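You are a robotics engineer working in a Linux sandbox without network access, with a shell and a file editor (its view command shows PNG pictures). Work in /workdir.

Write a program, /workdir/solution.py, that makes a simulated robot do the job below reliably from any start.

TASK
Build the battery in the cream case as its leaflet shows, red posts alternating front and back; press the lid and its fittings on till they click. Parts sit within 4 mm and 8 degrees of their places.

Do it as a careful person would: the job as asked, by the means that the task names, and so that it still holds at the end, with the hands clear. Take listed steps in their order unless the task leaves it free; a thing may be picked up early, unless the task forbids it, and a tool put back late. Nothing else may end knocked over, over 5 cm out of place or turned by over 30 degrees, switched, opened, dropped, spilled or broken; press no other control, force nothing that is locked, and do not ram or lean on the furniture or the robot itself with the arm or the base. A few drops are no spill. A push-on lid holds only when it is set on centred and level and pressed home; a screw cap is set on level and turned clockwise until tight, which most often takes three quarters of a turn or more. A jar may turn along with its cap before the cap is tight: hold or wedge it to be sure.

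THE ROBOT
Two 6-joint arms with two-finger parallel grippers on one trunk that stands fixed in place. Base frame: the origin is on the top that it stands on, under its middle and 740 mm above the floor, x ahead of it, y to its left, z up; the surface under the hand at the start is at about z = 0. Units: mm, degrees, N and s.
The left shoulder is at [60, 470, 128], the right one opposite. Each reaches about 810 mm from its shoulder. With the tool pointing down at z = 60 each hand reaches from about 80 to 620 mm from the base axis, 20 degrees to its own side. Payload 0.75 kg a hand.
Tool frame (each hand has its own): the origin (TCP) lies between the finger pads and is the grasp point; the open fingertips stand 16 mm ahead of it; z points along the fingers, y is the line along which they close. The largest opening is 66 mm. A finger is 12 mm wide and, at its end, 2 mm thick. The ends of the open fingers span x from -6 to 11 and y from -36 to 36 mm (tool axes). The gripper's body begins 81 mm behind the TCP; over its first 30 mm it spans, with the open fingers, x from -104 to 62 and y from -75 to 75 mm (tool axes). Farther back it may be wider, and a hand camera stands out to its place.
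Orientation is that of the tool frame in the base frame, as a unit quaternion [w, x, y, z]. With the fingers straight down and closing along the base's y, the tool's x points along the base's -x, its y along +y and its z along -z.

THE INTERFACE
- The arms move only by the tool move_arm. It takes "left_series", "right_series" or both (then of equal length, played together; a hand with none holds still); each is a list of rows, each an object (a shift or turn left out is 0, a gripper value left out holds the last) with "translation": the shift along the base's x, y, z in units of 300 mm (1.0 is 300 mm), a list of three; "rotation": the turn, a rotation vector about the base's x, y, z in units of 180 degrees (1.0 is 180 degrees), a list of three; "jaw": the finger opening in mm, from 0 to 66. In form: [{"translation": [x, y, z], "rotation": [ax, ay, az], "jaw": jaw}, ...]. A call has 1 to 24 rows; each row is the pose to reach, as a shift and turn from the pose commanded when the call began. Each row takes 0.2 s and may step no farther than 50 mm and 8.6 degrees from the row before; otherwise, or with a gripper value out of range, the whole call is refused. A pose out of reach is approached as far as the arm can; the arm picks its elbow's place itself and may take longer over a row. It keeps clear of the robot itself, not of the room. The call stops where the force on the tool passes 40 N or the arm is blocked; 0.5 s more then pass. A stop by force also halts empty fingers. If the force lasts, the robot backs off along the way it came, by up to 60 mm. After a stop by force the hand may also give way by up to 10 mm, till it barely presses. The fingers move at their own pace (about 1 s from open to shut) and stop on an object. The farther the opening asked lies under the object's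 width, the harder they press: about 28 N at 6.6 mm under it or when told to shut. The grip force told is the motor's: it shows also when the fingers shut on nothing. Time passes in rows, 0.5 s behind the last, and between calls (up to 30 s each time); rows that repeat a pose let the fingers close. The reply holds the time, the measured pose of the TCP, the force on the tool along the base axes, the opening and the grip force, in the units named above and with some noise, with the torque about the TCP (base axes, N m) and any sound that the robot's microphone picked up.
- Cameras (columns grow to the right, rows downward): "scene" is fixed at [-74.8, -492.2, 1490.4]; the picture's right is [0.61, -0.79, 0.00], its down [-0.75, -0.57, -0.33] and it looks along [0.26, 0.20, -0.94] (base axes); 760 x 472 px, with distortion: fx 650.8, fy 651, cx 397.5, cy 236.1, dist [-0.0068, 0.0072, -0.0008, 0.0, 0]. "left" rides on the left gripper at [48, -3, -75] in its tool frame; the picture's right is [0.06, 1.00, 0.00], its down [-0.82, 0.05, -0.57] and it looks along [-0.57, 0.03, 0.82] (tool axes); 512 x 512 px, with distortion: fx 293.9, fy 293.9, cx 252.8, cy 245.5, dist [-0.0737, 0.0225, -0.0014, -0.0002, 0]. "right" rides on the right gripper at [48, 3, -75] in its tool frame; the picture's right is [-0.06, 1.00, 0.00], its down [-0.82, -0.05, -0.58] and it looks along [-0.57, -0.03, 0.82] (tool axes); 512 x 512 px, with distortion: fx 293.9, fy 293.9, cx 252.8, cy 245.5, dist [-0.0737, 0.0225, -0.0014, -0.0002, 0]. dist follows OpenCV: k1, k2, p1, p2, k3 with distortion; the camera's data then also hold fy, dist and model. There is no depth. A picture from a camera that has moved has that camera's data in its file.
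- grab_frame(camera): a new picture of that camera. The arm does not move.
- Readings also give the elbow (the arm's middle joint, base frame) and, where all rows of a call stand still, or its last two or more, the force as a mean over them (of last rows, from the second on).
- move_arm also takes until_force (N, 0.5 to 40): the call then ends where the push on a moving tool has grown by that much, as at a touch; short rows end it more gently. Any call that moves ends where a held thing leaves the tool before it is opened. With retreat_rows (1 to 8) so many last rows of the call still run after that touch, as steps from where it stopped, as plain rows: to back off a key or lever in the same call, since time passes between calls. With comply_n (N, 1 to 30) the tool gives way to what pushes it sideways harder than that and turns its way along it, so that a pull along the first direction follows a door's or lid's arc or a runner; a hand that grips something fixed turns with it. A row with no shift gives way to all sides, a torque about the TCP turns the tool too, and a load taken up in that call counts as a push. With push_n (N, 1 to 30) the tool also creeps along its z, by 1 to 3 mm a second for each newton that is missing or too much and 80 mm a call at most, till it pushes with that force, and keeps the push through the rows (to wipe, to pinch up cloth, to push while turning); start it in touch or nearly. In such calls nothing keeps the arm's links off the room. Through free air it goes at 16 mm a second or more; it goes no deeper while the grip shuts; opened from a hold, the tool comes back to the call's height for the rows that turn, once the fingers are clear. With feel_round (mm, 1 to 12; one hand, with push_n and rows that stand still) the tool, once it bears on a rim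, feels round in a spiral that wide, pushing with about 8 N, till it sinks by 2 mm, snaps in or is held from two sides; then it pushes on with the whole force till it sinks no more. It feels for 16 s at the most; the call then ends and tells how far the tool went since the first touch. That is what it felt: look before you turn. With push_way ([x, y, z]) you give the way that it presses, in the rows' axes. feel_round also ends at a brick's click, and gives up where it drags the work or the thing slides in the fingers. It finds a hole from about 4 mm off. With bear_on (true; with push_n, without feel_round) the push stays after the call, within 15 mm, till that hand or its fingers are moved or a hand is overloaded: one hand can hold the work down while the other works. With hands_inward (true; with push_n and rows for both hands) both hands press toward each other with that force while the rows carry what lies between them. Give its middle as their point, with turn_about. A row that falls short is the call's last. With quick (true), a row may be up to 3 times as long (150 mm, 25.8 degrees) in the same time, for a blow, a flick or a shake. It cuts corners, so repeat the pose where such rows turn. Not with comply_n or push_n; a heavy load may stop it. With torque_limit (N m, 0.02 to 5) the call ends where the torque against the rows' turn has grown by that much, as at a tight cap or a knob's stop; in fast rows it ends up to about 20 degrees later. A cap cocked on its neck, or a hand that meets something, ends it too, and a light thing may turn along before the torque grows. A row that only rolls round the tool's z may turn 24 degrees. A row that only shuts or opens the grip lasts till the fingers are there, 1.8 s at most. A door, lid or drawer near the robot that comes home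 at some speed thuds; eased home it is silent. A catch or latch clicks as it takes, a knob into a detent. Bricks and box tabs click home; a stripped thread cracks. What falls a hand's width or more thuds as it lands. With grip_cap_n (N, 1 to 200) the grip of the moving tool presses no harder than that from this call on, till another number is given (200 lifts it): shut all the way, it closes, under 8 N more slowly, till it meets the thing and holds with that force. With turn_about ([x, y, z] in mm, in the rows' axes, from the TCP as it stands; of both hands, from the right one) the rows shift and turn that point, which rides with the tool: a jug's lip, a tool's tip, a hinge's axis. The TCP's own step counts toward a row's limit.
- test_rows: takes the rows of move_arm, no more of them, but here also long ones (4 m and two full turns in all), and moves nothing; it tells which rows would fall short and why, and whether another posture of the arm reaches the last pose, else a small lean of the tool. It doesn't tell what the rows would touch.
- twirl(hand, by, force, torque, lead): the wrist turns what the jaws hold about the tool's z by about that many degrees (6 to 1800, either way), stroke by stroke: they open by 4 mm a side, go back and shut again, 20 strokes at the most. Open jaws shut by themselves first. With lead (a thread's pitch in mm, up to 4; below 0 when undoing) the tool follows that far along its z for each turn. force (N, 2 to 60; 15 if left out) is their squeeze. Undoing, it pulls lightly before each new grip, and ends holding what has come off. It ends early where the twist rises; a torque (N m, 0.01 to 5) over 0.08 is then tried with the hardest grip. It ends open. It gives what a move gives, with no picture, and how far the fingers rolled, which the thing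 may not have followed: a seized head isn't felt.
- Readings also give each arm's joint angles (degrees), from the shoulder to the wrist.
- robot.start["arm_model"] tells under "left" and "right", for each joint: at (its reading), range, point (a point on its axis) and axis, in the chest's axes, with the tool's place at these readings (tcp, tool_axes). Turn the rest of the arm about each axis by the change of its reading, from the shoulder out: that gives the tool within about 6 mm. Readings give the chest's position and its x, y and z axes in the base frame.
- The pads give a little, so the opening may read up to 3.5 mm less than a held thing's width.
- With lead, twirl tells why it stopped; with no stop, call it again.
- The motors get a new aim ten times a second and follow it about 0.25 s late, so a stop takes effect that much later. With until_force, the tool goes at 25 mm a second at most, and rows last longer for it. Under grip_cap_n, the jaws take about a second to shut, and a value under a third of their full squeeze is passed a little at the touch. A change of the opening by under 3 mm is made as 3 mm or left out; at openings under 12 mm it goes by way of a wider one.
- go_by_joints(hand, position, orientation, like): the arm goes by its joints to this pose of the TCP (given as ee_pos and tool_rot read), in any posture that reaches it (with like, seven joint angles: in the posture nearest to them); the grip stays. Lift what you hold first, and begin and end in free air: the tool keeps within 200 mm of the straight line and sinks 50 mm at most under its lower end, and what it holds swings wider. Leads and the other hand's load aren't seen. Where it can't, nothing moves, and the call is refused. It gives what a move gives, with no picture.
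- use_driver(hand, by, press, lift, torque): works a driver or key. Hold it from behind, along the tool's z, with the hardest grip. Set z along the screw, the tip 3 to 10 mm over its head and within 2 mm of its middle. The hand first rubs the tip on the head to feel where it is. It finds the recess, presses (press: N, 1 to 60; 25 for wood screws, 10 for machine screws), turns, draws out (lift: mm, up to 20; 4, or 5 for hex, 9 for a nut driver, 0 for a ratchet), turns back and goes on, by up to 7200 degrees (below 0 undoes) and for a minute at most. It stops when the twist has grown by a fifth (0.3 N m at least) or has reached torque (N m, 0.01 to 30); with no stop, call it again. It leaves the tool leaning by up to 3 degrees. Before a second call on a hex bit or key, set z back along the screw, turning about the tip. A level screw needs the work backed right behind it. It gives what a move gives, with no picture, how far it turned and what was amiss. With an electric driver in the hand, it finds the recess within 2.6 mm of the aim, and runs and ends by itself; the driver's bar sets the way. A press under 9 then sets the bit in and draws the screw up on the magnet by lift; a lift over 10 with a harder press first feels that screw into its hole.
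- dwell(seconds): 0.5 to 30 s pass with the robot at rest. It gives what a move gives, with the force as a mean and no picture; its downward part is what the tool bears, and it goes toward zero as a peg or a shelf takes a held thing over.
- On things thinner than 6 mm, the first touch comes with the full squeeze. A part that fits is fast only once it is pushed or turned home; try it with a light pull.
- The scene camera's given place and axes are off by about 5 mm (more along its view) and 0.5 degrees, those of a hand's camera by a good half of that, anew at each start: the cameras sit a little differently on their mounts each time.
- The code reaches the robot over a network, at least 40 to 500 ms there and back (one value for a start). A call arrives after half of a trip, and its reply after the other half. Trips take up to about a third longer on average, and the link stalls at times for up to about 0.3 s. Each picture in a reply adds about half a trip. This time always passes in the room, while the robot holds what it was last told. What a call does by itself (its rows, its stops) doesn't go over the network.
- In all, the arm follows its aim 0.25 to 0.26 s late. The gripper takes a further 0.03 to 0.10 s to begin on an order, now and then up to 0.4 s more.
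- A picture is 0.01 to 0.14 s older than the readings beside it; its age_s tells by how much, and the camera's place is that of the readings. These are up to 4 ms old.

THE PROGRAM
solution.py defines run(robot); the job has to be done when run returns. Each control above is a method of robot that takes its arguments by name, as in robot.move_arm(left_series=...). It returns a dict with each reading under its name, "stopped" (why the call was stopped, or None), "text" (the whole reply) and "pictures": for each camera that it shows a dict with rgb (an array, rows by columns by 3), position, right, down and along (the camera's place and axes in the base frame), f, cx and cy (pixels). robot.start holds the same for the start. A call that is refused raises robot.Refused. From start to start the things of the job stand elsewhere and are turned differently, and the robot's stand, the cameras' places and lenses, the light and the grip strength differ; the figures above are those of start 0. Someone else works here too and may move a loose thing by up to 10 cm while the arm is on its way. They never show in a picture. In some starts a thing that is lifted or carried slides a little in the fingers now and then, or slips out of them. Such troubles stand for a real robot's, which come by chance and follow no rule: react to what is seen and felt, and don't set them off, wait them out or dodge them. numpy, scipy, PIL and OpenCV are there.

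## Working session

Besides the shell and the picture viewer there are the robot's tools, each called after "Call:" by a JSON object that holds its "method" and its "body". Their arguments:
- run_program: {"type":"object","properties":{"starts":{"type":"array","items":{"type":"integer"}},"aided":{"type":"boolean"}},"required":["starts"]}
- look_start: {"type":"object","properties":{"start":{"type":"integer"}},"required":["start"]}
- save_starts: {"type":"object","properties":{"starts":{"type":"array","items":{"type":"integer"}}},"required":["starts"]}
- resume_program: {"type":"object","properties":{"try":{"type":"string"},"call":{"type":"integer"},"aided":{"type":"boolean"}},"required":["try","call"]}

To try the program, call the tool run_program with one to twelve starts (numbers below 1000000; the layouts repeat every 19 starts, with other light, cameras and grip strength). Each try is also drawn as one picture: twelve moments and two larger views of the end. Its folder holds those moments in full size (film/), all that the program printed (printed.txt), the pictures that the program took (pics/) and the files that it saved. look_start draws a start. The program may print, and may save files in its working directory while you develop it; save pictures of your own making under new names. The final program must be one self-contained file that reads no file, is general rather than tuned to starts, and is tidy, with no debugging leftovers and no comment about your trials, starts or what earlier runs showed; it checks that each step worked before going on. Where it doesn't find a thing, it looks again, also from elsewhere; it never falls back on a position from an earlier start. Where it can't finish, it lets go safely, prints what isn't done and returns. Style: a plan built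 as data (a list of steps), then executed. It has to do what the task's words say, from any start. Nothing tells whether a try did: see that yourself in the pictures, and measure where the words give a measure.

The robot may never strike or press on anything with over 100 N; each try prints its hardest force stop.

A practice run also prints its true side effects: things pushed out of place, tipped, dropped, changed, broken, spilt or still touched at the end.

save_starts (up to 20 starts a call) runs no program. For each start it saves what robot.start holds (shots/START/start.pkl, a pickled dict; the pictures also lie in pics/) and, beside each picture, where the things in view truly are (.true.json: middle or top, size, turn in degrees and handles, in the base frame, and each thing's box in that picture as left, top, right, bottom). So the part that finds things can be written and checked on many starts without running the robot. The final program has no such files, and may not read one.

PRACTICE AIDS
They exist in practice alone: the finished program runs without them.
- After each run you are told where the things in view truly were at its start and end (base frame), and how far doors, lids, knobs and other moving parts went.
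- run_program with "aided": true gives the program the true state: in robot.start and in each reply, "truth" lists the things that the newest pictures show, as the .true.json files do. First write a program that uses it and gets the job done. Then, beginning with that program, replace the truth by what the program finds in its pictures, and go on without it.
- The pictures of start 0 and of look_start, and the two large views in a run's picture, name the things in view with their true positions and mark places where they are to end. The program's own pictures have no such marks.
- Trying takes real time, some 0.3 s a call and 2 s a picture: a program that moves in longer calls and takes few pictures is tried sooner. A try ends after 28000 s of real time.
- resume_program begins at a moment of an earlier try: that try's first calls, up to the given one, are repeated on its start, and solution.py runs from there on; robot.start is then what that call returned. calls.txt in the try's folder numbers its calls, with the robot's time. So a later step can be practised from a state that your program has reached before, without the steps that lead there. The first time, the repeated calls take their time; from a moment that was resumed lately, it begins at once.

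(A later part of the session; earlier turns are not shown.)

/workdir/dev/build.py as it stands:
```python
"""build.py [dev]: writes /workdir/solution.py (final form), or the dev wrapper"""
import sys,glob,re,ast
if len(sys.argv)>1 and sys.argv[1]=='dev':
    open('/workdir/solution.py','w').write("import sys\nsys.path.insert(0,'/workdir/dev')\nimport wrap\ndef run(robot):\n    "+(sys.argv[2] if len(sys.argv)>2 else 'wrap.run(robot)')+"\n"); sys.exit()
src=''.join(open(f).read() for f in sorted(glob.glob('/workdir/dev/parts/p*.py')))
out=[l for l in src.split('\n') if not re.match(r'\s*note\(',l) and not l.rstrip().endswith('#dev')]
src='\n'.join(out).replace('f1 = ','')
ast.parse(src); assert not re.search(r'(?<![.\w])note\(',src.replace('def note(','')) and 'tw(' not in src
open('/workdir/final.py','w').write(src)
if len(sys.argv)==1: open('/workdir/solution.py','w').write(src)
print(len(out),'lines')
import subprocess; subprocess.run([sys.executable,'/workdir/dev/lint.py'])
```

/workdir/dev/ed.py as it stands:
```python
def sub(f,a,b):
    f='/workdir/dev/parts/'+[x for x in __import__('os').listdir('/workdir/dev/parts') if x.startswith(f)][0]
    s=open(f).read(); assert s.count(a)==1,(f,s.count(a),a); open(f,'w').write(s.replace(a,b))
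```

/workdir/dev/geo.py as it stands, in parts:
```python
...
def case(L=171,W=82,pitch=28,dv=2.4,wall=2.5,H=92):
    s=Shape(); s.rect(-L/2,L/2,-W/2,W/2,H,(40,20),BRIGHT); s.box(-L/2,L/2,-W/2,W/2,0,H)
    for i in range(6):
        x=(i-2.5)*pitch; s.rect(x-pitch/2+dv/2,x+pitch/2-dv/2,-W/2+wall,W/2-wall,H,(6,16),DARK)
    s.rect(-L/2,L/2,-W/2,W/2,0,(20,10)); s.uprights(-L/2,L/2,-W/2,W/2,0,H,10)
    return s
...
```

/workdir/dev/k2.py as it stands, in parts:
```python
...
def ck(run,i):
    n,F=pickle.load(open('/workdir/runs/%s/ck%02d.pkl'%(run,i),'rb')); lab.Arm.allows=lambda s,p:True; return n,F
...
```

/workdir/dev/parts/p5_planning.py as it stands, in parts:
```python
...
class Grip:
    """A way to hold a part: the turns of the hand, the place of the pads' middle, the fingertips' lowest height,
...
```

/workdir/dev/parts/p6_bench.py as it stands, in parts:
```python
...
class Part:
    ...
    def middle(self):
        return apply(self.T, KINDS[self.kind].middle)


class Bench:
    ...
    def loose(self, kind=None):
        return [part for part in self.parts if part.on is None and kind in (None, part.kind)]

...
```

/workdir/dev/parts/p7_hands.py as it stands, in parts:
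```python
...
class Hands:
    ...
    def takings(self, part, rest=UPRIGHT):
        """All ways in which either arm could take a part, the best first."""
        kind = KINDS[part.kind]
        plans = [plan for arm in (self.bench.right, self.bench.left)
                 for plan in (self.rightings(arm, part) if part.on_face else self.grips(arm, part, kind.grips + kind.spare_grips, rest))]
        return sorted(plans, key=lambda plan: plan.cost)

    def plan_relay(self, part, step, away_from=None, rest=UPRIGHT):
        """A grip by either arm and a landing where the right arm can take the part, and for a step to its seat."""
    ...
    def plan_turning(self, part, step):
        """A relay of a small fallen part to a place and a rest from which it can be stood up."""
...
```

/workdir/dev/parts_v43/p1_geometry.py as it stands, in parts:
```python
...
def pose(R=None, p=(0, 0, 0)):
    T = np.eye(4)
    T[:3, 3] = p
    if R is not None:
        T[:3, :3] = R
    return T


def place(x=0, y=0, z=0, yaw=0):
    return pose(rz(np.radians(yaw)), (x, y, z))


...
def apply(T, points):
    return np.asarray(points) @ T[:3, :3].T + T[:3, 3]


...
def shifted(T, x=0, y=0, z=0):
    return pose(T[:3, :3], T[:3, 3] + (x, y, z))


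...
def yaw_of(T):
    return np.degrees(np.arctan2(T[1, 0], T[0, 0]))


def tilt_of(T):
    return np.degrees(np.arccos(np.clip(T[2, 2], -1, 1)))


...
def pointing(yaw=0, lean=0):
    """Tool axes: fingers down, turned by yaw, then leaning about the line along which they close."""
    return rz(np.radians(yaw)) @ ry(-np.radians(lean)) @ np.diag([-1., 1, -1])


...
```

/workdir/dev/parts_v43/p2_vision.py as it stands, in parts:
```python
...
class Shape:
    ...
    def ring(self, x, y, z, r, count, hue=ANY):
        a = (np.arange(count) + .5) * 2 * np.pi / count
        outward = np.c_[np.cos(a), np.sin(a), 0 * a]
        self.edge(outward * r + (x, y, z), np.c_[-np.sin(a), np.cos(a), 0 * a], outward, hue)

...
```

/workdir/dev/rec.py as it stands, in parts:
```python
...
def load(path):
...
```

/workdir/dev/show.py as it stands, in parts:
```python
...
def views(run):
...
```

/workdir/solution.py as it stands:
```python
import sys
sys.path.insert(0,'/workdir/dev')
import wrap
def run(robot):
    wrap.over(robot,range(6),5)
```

View /tmp/a.png

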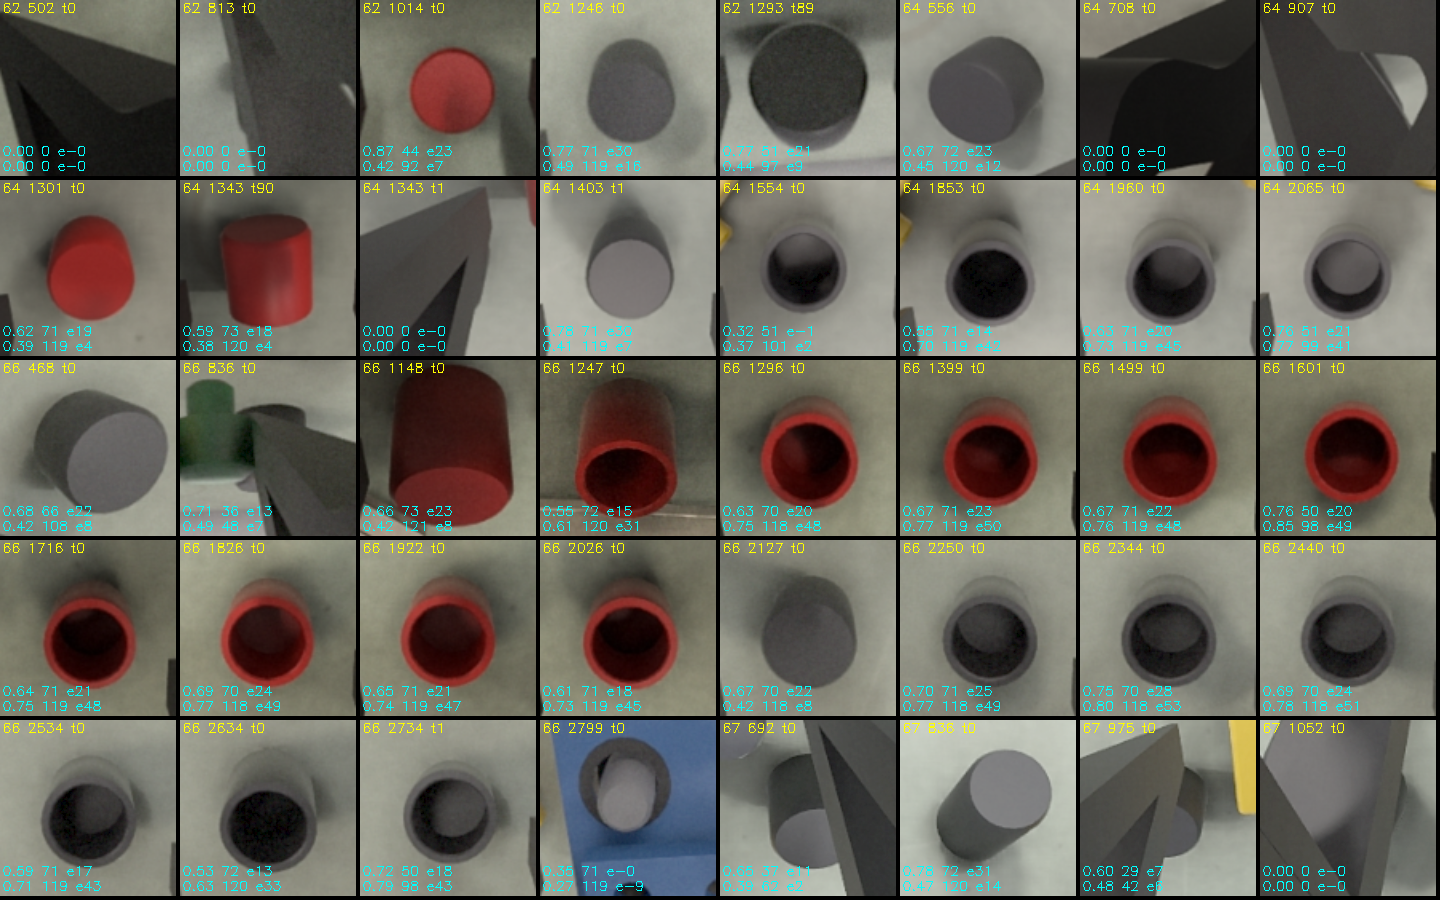

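```bash
cd /workdir/dev; python3 - <<'E'
from ed import sub
sub('p4',"shape.ring(0, 0, 0, 8.6, 28)","shape.ring(0, 0, 0, 9.7, 48, -BRIGHT)")
E
cat k4.py k2.py; for s in 62 64 66 67 76 77; do echo == $s; grep -a "TROUBLE\|DROP" ../runs/043_start$s/notes.txt | cut -c1-130 | grep -a "strip\|cap" | head -14; done
```

```text
from lab import *
import lab
lab.Arm.allows=lambda s,p:True
def end(run): return pickle.load(open('/workdir/runs/%s/ckend.pkl'%run,'rb'))[1]
def why(F,arm,T,w,part):
    q=arm.model.joints(T); H=hand_points(w); obs=F.bench.obstacles(part); names=['table','wall','leaf']+[p.kind for p in F.bench.known(part)]
    r=[room(H,T,[o]) for o in obs]; i=int(np.argmin([x.min() for x in r]))
    return np.degrees(q).round(),'strain %.1f %.1f'%(strain(arm,T),strain(arm,shifted(T,z=35))),names[i],r[i].min().round(1),H[r[i].argmin(),:3].round(),'trunk %.0f'%from_trunk(T)
if __name__=='__main__':
    F=end('025_start15'); p=F.bench.loose('pack')[0]; arm=F.bench.left; print(tw(p.T)); k=KINDS['pack']
    G=F.grips(arm,p,k.grips+k.spare_grips); print(len(G))
    for pl in G:
        T=p.T@pl.hold; top,up,lo=F.way_in(arm,T,F.travel_height('pack',inv(pl.hold)))
        print(pl.grip.width,tilt_of(T).round(),*why(F,arm,T,pl.grip.opening,p),F.can_go(arm,T,pl.grip.opening,'pack',inv(pl.hold),F.bench.obstacles(p)),top[:3,3].round(),strain(arm,top),len(F.landings(arm,p,inv(pl.hold),68)))
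    print([(q.kind,q.T[:2,3].round()) for q in F.bench.known(p) if np.linalg.norm(q.T[:3,3]-p.T[:3,3])<200])
    F=end('025_start11'); p=F.bench.loose('pack')[0]; print(tw(p.T),apply(p.T,(0,0,98)))
    for arm in (F.bench.right,F.bench.left):
        for hold,c in k.grips[0].holds[4:6]:
            U=tipped_up(p.T)@hold; print(arm.hand,'U',*why(F,arm,U,68,p))
            for lean in (0,-30,30):
                R=U[:3,:3]@ry(np.radians(lean)); print('   ',lean,*why(F,arm,pose(R,apply(p.T,(0,0,98.5))-R@PADS),68,p))
    F=end('025_start6'); p=F.bench.loose('link')[0]; r=F.plan_push(p,PLAN[10]); print(tw(p.T),tw(F.bench.fixtures[1][1]),r and [(a[:3,3],from_trunk(a)) for a in r.args[1:]])
    print([ (i,r['text'][-60:]) for i,(n,k,r) in enumerate(load('/workdir/runs/025_start6/log.pkl')) if n=='test_rows' and i>570][:4])
from lab import *
import lab
def ck(run,i):
    n,F=pickle.load(open('/workdir/runs/%s/ck%02d.pkl'%(run,i),'rb')); lab.Arm.allows=lambda s,p:True; return n,F
if __name__=='__main__':
    i=int(sys.argv[2]); n,F=ck(sys.argv[1],i)
    for p in F.bench.loose(PLAN[i].kind):
        print(n,p.lost,tw(p.T))
        for pl in (F.plan_for_seat,F.plan_relay,F.plan_push):
            t=time.time(); r=pl(p,PLAN[i]); print('  ',pl.__name__,r and [np.r_[a[:3,3],tilt_of(a),from_trunk(a)] if isinstance(a,np.ndarray) else (a.arm.hand,round(a.cost,1)) for a in getattr(r,'args',[0,r])[1:]],round(time.time()-t,1))
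== 62
 883 1093 DROP strip 50
 886 1098 TROUBLE vent strip at the + end the strip slipped out of the fingers
 918 1127 DROP strip 128
 921 1132 TROUBLE vent strip at the + end the strip slipped out of the fingers
1020 1247 DROP red cap 73
1023 1251 TROUBLE red cap the red cap slipped out of the fingers
1050 1274 TROUBLE red cap no red cap can be gripped where it lies
1130 1352 TROUBLE red cap no red cap can be gripped where it lies
1241 1507 TROUBLE red cap the red cap has fallen over
1241 1507 TROUBLE red cap no red cap can be gripped where it lies
1241 1507 TROUBLE GAVE UP red cap no red cap can be gripped where it lies
1252 1518 DROP black cap 68
1255 1523 TROUBLE black cap the black cap slipped out of the fingers
1280 1561 TROUBLE black cap the black cap has fallen over
== 64
 941 1486 DROP strip 108
 944 1492 TROUBLE vent strip at the + end the strip slipped out of the fingers
 966 1546 DROP strip 69
 969 1551 TROUBLE vent strip at the + end the strip slipped out of the fingers
 983 1572 TROUBLE vent strip at the + end no strip can be gripped where it lies
1063 1694 TROUBLE vent strip at the + end no strip can be gripped where it lies
1133 1809 TROUBLE vent strip at the + end no strip can be gripped where it lies
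1133 1809 TROUBLE GAVE UP vent strip at the + end no strip can be gripped where it lies
1133 1809 TROUBLE vent strip at the - end no strip is to be found
1216 1944 TROUBLE vent strip at the - end no strip can be gripped where it lies
1296 2063 TROUBLE vent strip at the - end no strip can be gripped where it lies
1296 2063 TROUBLE GAVE UP vent strip at the - end no strip can be gripped where it lies
1308 2102 DROP red cap 108
1311 2108 TROUBLE red cap the red cap slipped out of the fingers
== 66
 883 1436 DROP strip 85
 886 1441 TROUBLE vent strip at the + end the strip slipped out of the fingers
 918 1487 DROP strip 85
 921 1494 TROUBLE vent strip at the + end the strip slipped out of the fingers
 979 1592 TROUBLE vent strip at the - end no strip can be gripped where it lies
1059 1695 TROUBLE vent strip at the - end no strip can be gripped where it lies
1138 1814 TROUBLE vent strip at the - end no strip can be gripped where it lies
1138 1814 TROUBLE GAVE UP vent strip at the - end no strip can be gripped where it lies
1149 1848 DROP red cap 122
1152 1855 TROUBLE red cap the red cap slipped out of the fingers
1273 2056 TROUBLE red cap the red cap is not where it was
1385 2244 TROUBLE red cap the red cap does not go in
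1484 2407 TROUBLE red cap the red cap does not go in
1586 2576 TROUBLE red cap the red cap does not go in
== 67
 907 1257 DROP strip 106
 910 1262 TROUBLE vent strip at the + end the strip slipped out of the fingers
 947 1310 DROP strip 117
 950 1316 TROUBLE vent strip at the + end the strip slipped out of the fingers
1109 1537 DROP red cap 96
1112 1542 TROUBLE red cap the red cap slipped out of the fingers
1124 1554 TROUBLE red cap no red cap can be gripped where it lies
1211 1648 TROUBLE red cap no red cap can be gripped where it lies
1291 1736 TROUBLE red cap no red cap can be gripped where it lies
1291 1736 TROUBLE GAVE UP red cap no red cap can be gripped where it lies
1301 1754 DROP black cap 128
1304 1760 TROUBLE black cap the black cap slipped out of the fingers
1349 1839 TROUBLE black cap the black cap has fallen over
1352 1854 TROUBLE black cap the black cap has fallen over
== 76
 993 1239 DROP strip 127
 996 1244 TROUBLE vent strip at the + end the strip slipped out of the fingers
1022 1277 DROP strip 89
1025 1281 TROUBLE vent strip at the + end the strip slipped out of the fingers
1053 1303 TROUBLE vent strip at the + end no strip can be gripped where it lies
1138 1398 TROUBLE vent strip at the + end no strip can be gripped where it lies
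1224 1489 TROUBLE vent strip at the + end no strip can be gripped where it lies
1224 1489 TROUBLE GAVE UP vent strip at the + end no strip can be gripped where it lies
1224 1489 TROUBLE vent strip at the - end no strip is to be found
1304 1580 TROUBLE vent strip at the - end no strip can be gripped where it lies
1390 1670 TROUBLE vent strip at the - end no strip can be gripped where it lies
1390 1670 TROUBLE GAVE UP vent strip at the - end no strip can be gripped where it lies
1401 1705 DROP red cap 105
1404 1710 TROUBLE red cap the red cap slipped out of the fingers
== 77
 879 1168 DROP strip 59
 882 1173 TROUBLE vent strip at the + end the strip slipped out of the fingers
 909 1225 DROP strip 52
 912 1230 TROUBLE vent strip at the + end the strip slipped out of the fingers
1030 1400 TROUBLE vent strip at the + end the strip does not sit home
1321 1793 TROUBLE vent strip at the - end no strip is to be found
1405 1880 TROUBLE vent strip at the - end the strip has fallen over
1405 1880 TROUBLE vent strip at the - end no strip can be gripped where it lies
1479 1959 TROUBLE vent strip at the - end the strip has fallen over
1479 1959 TROUBLE vent strip at the - end no strip can be gripped where it lies
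1479 1959 TROUBLE GAVE UP vent strip at the - end no strip can be gripped where it lies
1493 1976 DROP red cap 102
1496 1982 TROUBLE red cap the red cap slipped out of the fingers
1506 1992 TROUBLE red cap no red cap can be gripped where it lies
```

```bash
cd /workdir/dev; cat > o2.py <<'E'
from show import *
from k2 import ck
from k4 import why
def records(run):
    R=[]
    with open('/workdir/runs/'+run+'/views.pkl','rb') as f:
        while True:
            try: R.append(pickle.load(f))
            except Exception: return R
def state(run,i,call):
    n,F=ck(run,i); kind=PLAN[i].kind
    R=[r for r in records(run) if r[0]>call][0]
    for p,(k,T,l,o,h) in zip(F.bench.parts,R[-1]):
        assert p.kind==k
        if T is not None and p.on is None:
            p.T=T; p.lost=False
            if o: p.on=F.bench.lid; p.seat=inv(F.bench.lid.T)@T
    return F,F.bench.loose(kind),PLAN[i]
CASES=[('043_start62',17,1050),('043_start64',15,983),('043_start66',16,979),('043_start67',17,1124),('043_start76',15,1053),('043_start77',16,1405),('043_start77',17,1506)]
if __name__=='__main__':
  for c in CASES:
    F,P,step=state(*c)
    for p in P:
        print(c,p.kind,p.middle.round(),'tilt',tilt_of(p.T).round(),p.T[2,:3].round(1),'case frame',apply(inv(F.bench.case.T),p.middle).round(),[(q.kind,(q.middle-p.middle).round()) for q in F.bench.loose() if q is not p and np.linalg.norm(q.middle-p.middle)<90])
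        for pl in (F.plan_for_seat,F.plan_relay,F.plan_turning,F.plan_push):
            t=time.time(); r=pl(p,step); print('  ',pl.__name__,bool(r),round(time.time()-t,1),end='')
        print('  takings',len(F.takings(p)),len(F.takings(p,KINDS[p.kind].falls[0])),len(F.takings(p,p.T)))
E
python3 o2.py
```

```text
('043_start62', 17, 1050) red cap [ 183. -222.   11.] tilt 179.0 [ 0. -0. -1.] case frame [23. 74. 11.] [('case', array([34., 69., 35.]))]
   plan_for_seat False 0.0   plan_relay False 0.0   plan_turning False 0.5   plan_push False 0.0  takings 0 0 0
('043_start64', 15, 983) strip [ 192. -117.   10.] tilt 90.0 [-0.  1.  0.] case frame [  5. -80.   9.] [('case', array([80.,  5., 37.]))]
   plan_for_seat False 0.0   plan_relay False 0.0   plan_turning False 0.0   plan_push False 0.2  takings 0 0 0
('043_start64', 15, 983) strip [ 585. -268.   10.] tilt 180.0 [ 0. -0. -1.] case frame [157. 312.  10.] []
   plan_for_seat False 0.0   plan_relay False 0.0   plan_turning False 0.0   plan_push False 0.0  takings 0 0 0
('043_start66', 16, 979) strip [ 261. -247.   10.] tilt 90.0 [ 0. -1. -0.] case frame [143.  -8.  10.] []
   plan_for_seat False 0.0   plan_relay False 0.0   plan_turning False 0.0   plan_push False 0.2  takings 0 0 2
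('043_start67', 17, 1124) red cap [ 181. -573.   12.] tilt 90.0 [-1.  0. -0.] case frame [463. -88.  11.] []
   plan_for_seat False 0.0   plan_relay False 0.0   plan_turning False 0.3   plan_push False 0.1  takings 0 0 0
('043_start76', 15, 1053) strip [ 166. -318.   10.] tilt 180.0 [ 0. -0. -1.] case frame [-41. 182.   9.] []
   plan_for_seat False 0.0   plan_relay False 0.0   plan_turning False 0.0   plan_push False 0.2  takings 0 0 10
('043_start76', 15, 1053) strip [ 190. -622.    9.] tilt 91.0 [ 0. -1. -0.] case frame [-278.  374.    8.] []
   plan_for_seat False 0.0   plan_relay False 0.0   plan_turning False 0.0   plan_push False 0.1  takings 0 0 1
('043_start77', 16, 1405) strip [188.  17.  10.] tilt 180.0 [ 0. -0. -1.] case frame [-113. -107.    9.] []
   plan_for_seat False 0.0   plan_relay False 0.0   plan_turning False 0.0   plan_push False 0.2  takings 0 0 16
('043_start77', 17, 1506) red cap [ 533. -584.   11.] tilt 0.0 [-0.  0.  1.] case frame [502. 213.  11.] []
   plan_for_seat False 0.1   plan_relay False 0.4   plan_turning False 0.0   plan_push False 12.7  takings 0 0 0
```

```bash
cd /workdir/dev; cp -r parts parts_v44; python3 - <<'E'
from ed import sub
sub('p7','''    def plan_relay(self, part, step, away_from=None, rest=UPRIGHT):
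        """A grip by either arm and a landing where the right arm can take the part, and for a step to its seat."""
        kind, origin, obstacles = KINDS[part.kind], part.T, self.bench.obstacles(part)
        grips, go_on = (kind.grips, self.plan_for_seat) if rest is UPRIGHT else (kind.spare_grips, self.plan_relay)
''','''    def plan_relay(self, part, step, away_from=None, rests=(UPRIGHT,)):
        """A grip by either arm and a landing, in the first of these rests, where the right arm can take the part
        through the others, and for a step to its seat."""
        kind, origin, obstacles, (rest, *later) = KINDS[part.kind], part.T, self.bench.obstacles(part), rests
        grips, go_on = (kind.spare_grips, functools.partial(self.plan_relay, rests=later)) if later else (kind.grips, self.plan_for_seat)
''')
sub('p7',"self.grips(self.bench.right, part, grips)[:1]]","self.grips(self.bench.right, part, grips, *later[:1])[:1]]")
sub('p7','''        """A relay of a small fallen part to a place and a rest from which it can be stood up."""
        kind, origin = KINDS[part.kind], part.T
        for turn in kind.turns if kind.small and tilt_of(origin) > 45 else ():
            part.T = origin @ place(yaw=turn)
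            relay = self.plan_relay(part, step, rest=kind.falls[0])
            if relay:
                return relay
''','''        """A relay of a small fallen part to a place and a rest from which it can be stood up; if need be, it is
        first moved as it lies."""
        kind, origin = KINDS[part.kind], part.T
        for (moved, turned), turn in itertools.product(((0, 1), (1, 0), (1, 1)), kind.turns if kind.small and tilt_of(origin) > 45 else ()):
            part.T = origin @ place(yaw=turn)
            relay = self.plan_relay(part, step, rests=[shifted(part.T, *-part.middle[:2])] * moved + kind.falls[:turned] + [UPRIGHT])
            if relay:
                return relay
''')
sub('p7',"after = [plan.cost for plan in self.takings(part)]\n","after = [plan.cost for plan in self.takings(part, part.T if KINDS[part.kind].small else UPRIGHT)]\n")
E
python3 o2.py | grep -v "^("
```

```text
   plan_for_seat False 0.0   plan_relay False 0.0   plan_turning False 1.4   plan_push False 0.0  takings 0 0 0
   plan_for_seat False 0.0   plan_relay False 0.0   plan_turning False 0.5   plan_push True 16.4  takings 0 0 0
   plan_for_seat False 0.0   plan_relay False 0.0   plan_turning False 0.2   plan_push False 6.9  takings 0 0 0
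   plan_for_seat False 0.0   plan_relay False 0.0   plan_turning True 7.6   plan_push True 3.8  takings 0 0 2
   plan_for_seat False 0.0   plan_relay False 0.0   plan_turning False 1.1   plan_push False 0.2  takings 0 0 0
   plan_for_seat False 0.0   plan_relay False 0.0   plan_turning True 21.3   plan_push True 3.6  takings 0 0 10
   plan_for_seat False 0.0   plan_relay False 0.0   plan_turning True 6.0   plan_push True 1.6  takings 0 0 1
   plan_for_seat False 0.0   plan_relay False 0.0   plan_turning True 25.8   plan_push True 3.5  takings 0 0 16
   plan_for_seat False 0.1   plan_relay False 0.4   plan_turning False 0.0   plan_push False 11.9  takings 0 0 0
```

```bash
cd /workdir/dev; python3 - <<'E'
from ed import sub
sub('p5',"""slides=(0, .4 * height - .8 * pads), rest=side)]""","""slides=(0, .4 * height - .8 * pads), rest=side),
             Grip(turns, (0, 0, height - pads), 2.5, width, 9, rest=flip)]""")
E
cat > o3.py <<'E'
from o2 import *
F,P,step=state(*CASES[0]); p=P[0]
t=time.time(); r=F.plan_turning(p,step); print(r and (r.args[1].arm.hand,tw(r.args[2])),time.time()-t,len(F.takings(p,p.T)))
F,P,step=state(*CASES[-1]); p=P[0]; arm=F.bench.right
for yaw in range(0,360,60):
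  for lean in (-40,0,40):
    R=pointing(yaw,lean); print(yaw,lean,*why(F,arm,pose(R,p.middle+(0,0,4)-R@PADS),35,p))
E
python3 o3.py
```

```text
None 6.376301050186157 0
0 -40 [-10.  75.  11. -10. 133. -14.] strain inf inf wall -81.5 [ -18.  -75. -100.] trunk 390
0 0 [-13.  34.  80.  -1.  66. -13.] strain 0.0 0.0 wall -81.5 [ -18.  -75. -100.] trunk 355
0 40 [-18.  18. 118.  65.  12. -79.] strain inf 2.7 wall -81.5 [ -18.  -75. -100.] trunk 288
60 -40 [  1.  48.  63. -34.  91. -52.] strain 0.5 0.7 wall -17.1 [ 14. -28.   0.] trunk 327
60 0 [-13.  33.  81.  -1.  65. -72.] strain 0.0 0.0 wall -62.4 [ 62.  -9. -95.] trunk 307
60 40 [ -29.   34.   89.   45.   64. -112.] strain inf inf wall -152.1 [  25.  -10. -215.] trunk 292
120 -40 [  1.  25. 107. -58.  41. -76.] strain 0.0 0.0 wall -17.1 [14. 28.  0.] trunk 270
120 0 [ -13.   33.   82.   -1.   65. -132.] strain 0.0 0.0 wall -62.4 [ 62.   9. -95.] trunk 317
120 40 [ -23.   61.   38.   24.  112. -139.] strain inf inf wall -152.1 [  25.   10. -215.] trunk 361
180 -40 [-19.  18. 119.  69.  12.  97.] strain inf 2.9 wall -81.5 [ -18.   75. -100.] trunk 285
180 0 [-13.  33.  82.  -1.  65. 167.] strain 1.4 1.4 wall -81.5 [ -18.   75. -100.] trunk 351
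180 40 [-11.  74.  11. -10. 133. 166.] strain inf inf wall -81.5 [ -18.   75. -100.] trunk 390
240 -40 [-30.  34.  90.  45.  64.  68.] strain inf inf wall -155.7 [ -40.  -10. -215.] trunk 292
240 0 [-14.  33.  81.  -1.  65. 107.] strain 0.0 0.0 wall -118.4 [-112.   25. -140.] trunk 306
240 40 [  0.  48.  64. -34.  91. 127.] strain 0.4 0.6 wall -37.2 [-112.   25.  -93.] trunk 326
300 -40 [-23.  62.  36.  24. 113.  41.] strain inf inf wall -155.7 [ -40.   10. -215.] trunk 363
300 0 [-14.  33.  80.  -1.  66.  47.] strain 0.0 0.0 wall -118.4 [-112.  -25. -140.] trunk 319
300 40 [  0.  25. 106. -57.  41. 102.] strain 0.0 0.0 wall -37.2 [-112.  -25.  -93.] trunk 271
```

```bash
cd /workdir/dev; cat > o3.py <<'E'
from o2 import *
F,P,step=state(*CASES[0]); p=P[0]; arm=F.bench.right; print(tw(F.bench.case.T))
for yaw in range(0,360,45):
  for lean in (-40,-20,0,20,40):
    R=pointing(yaw_of(F.bench.case.T)+yaw,lean); w=why(F,arm,pose(R,p.middle+(0,0,-4)-R@PADS),35,p)
    if w[3]>-8: print(yaw,lean,*w)
E
python3 o3.py
```

```text
[ 217.12 -153.3     0.23   -0.01   -0.22  170.98]
45 -40 [ 86.  -6. 158. -90.  31. -46.] strain 0.9 inf table -1.0 [ -3. -18.  16.] trunk 63
90 -40 [ 47.  -9. 162. 112.  24.  41.] strain inf inf table -1.0 [ -3. -18.  16.] trunk 74
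90 -20 [ 57.  -9. 149.  23.  24. 137.] strain 0.6 inf lid -5.1 [ 62.   9. -73.] trunk 103
135 -40 [ 33.   5. 143.  58.  52.  43.] strain 0.0 0.0 table -1.0 [ -3. -18.  16.] trunk 72
225 40 [ 85.  -7. 158. -89.  30. 131.] strain 0.8 inf table -1.1 [  8. -18.  16.] trunk 66
270 20 [ 58.  -9. 148.  22.  24. -41.] strain 0.5 0.0 strip -7.6 [-95.  -8. -93.] trunk 107
270 40 [  48.   -9.  161.  110.   23. -136.] strain inf inf table -1.1 [  8. -18.  16.] trunk 76
315 40 [  34.    4.  143.   58.   52. -136.] strain 0.0 0.0 case -1.7 [-18. -75. -70.] trunk 72
```

```bash
cd /workdir/dev; python3 - <<'E'
from ed import sub
sub('p5',"2.5, width, 9, rest=flip)]","2.5, width, 9, 50, rest=flip)]")
E
cat > o3.py <<'E'
from o2 import *
F,P,step=state(*CASES[0]); p=P[0]
t=time.time(); r=F.plan_turning(p,step); print(r and (r.args[1].arm.hand,tw(r.args[2])),time.time()-t,len(F.takings(p,p.T)))
E
python3 o3.py; python3 build.py keep; python3 build.py dev; cat ../solution.py
```

```text
None 6.663130283355713 0
unused local plan_tow step
2345 lines
import sys
sys.path.insert(0,'/workdir/dev')
import wrap
def run(robot):
    wrap.run(robot)
```

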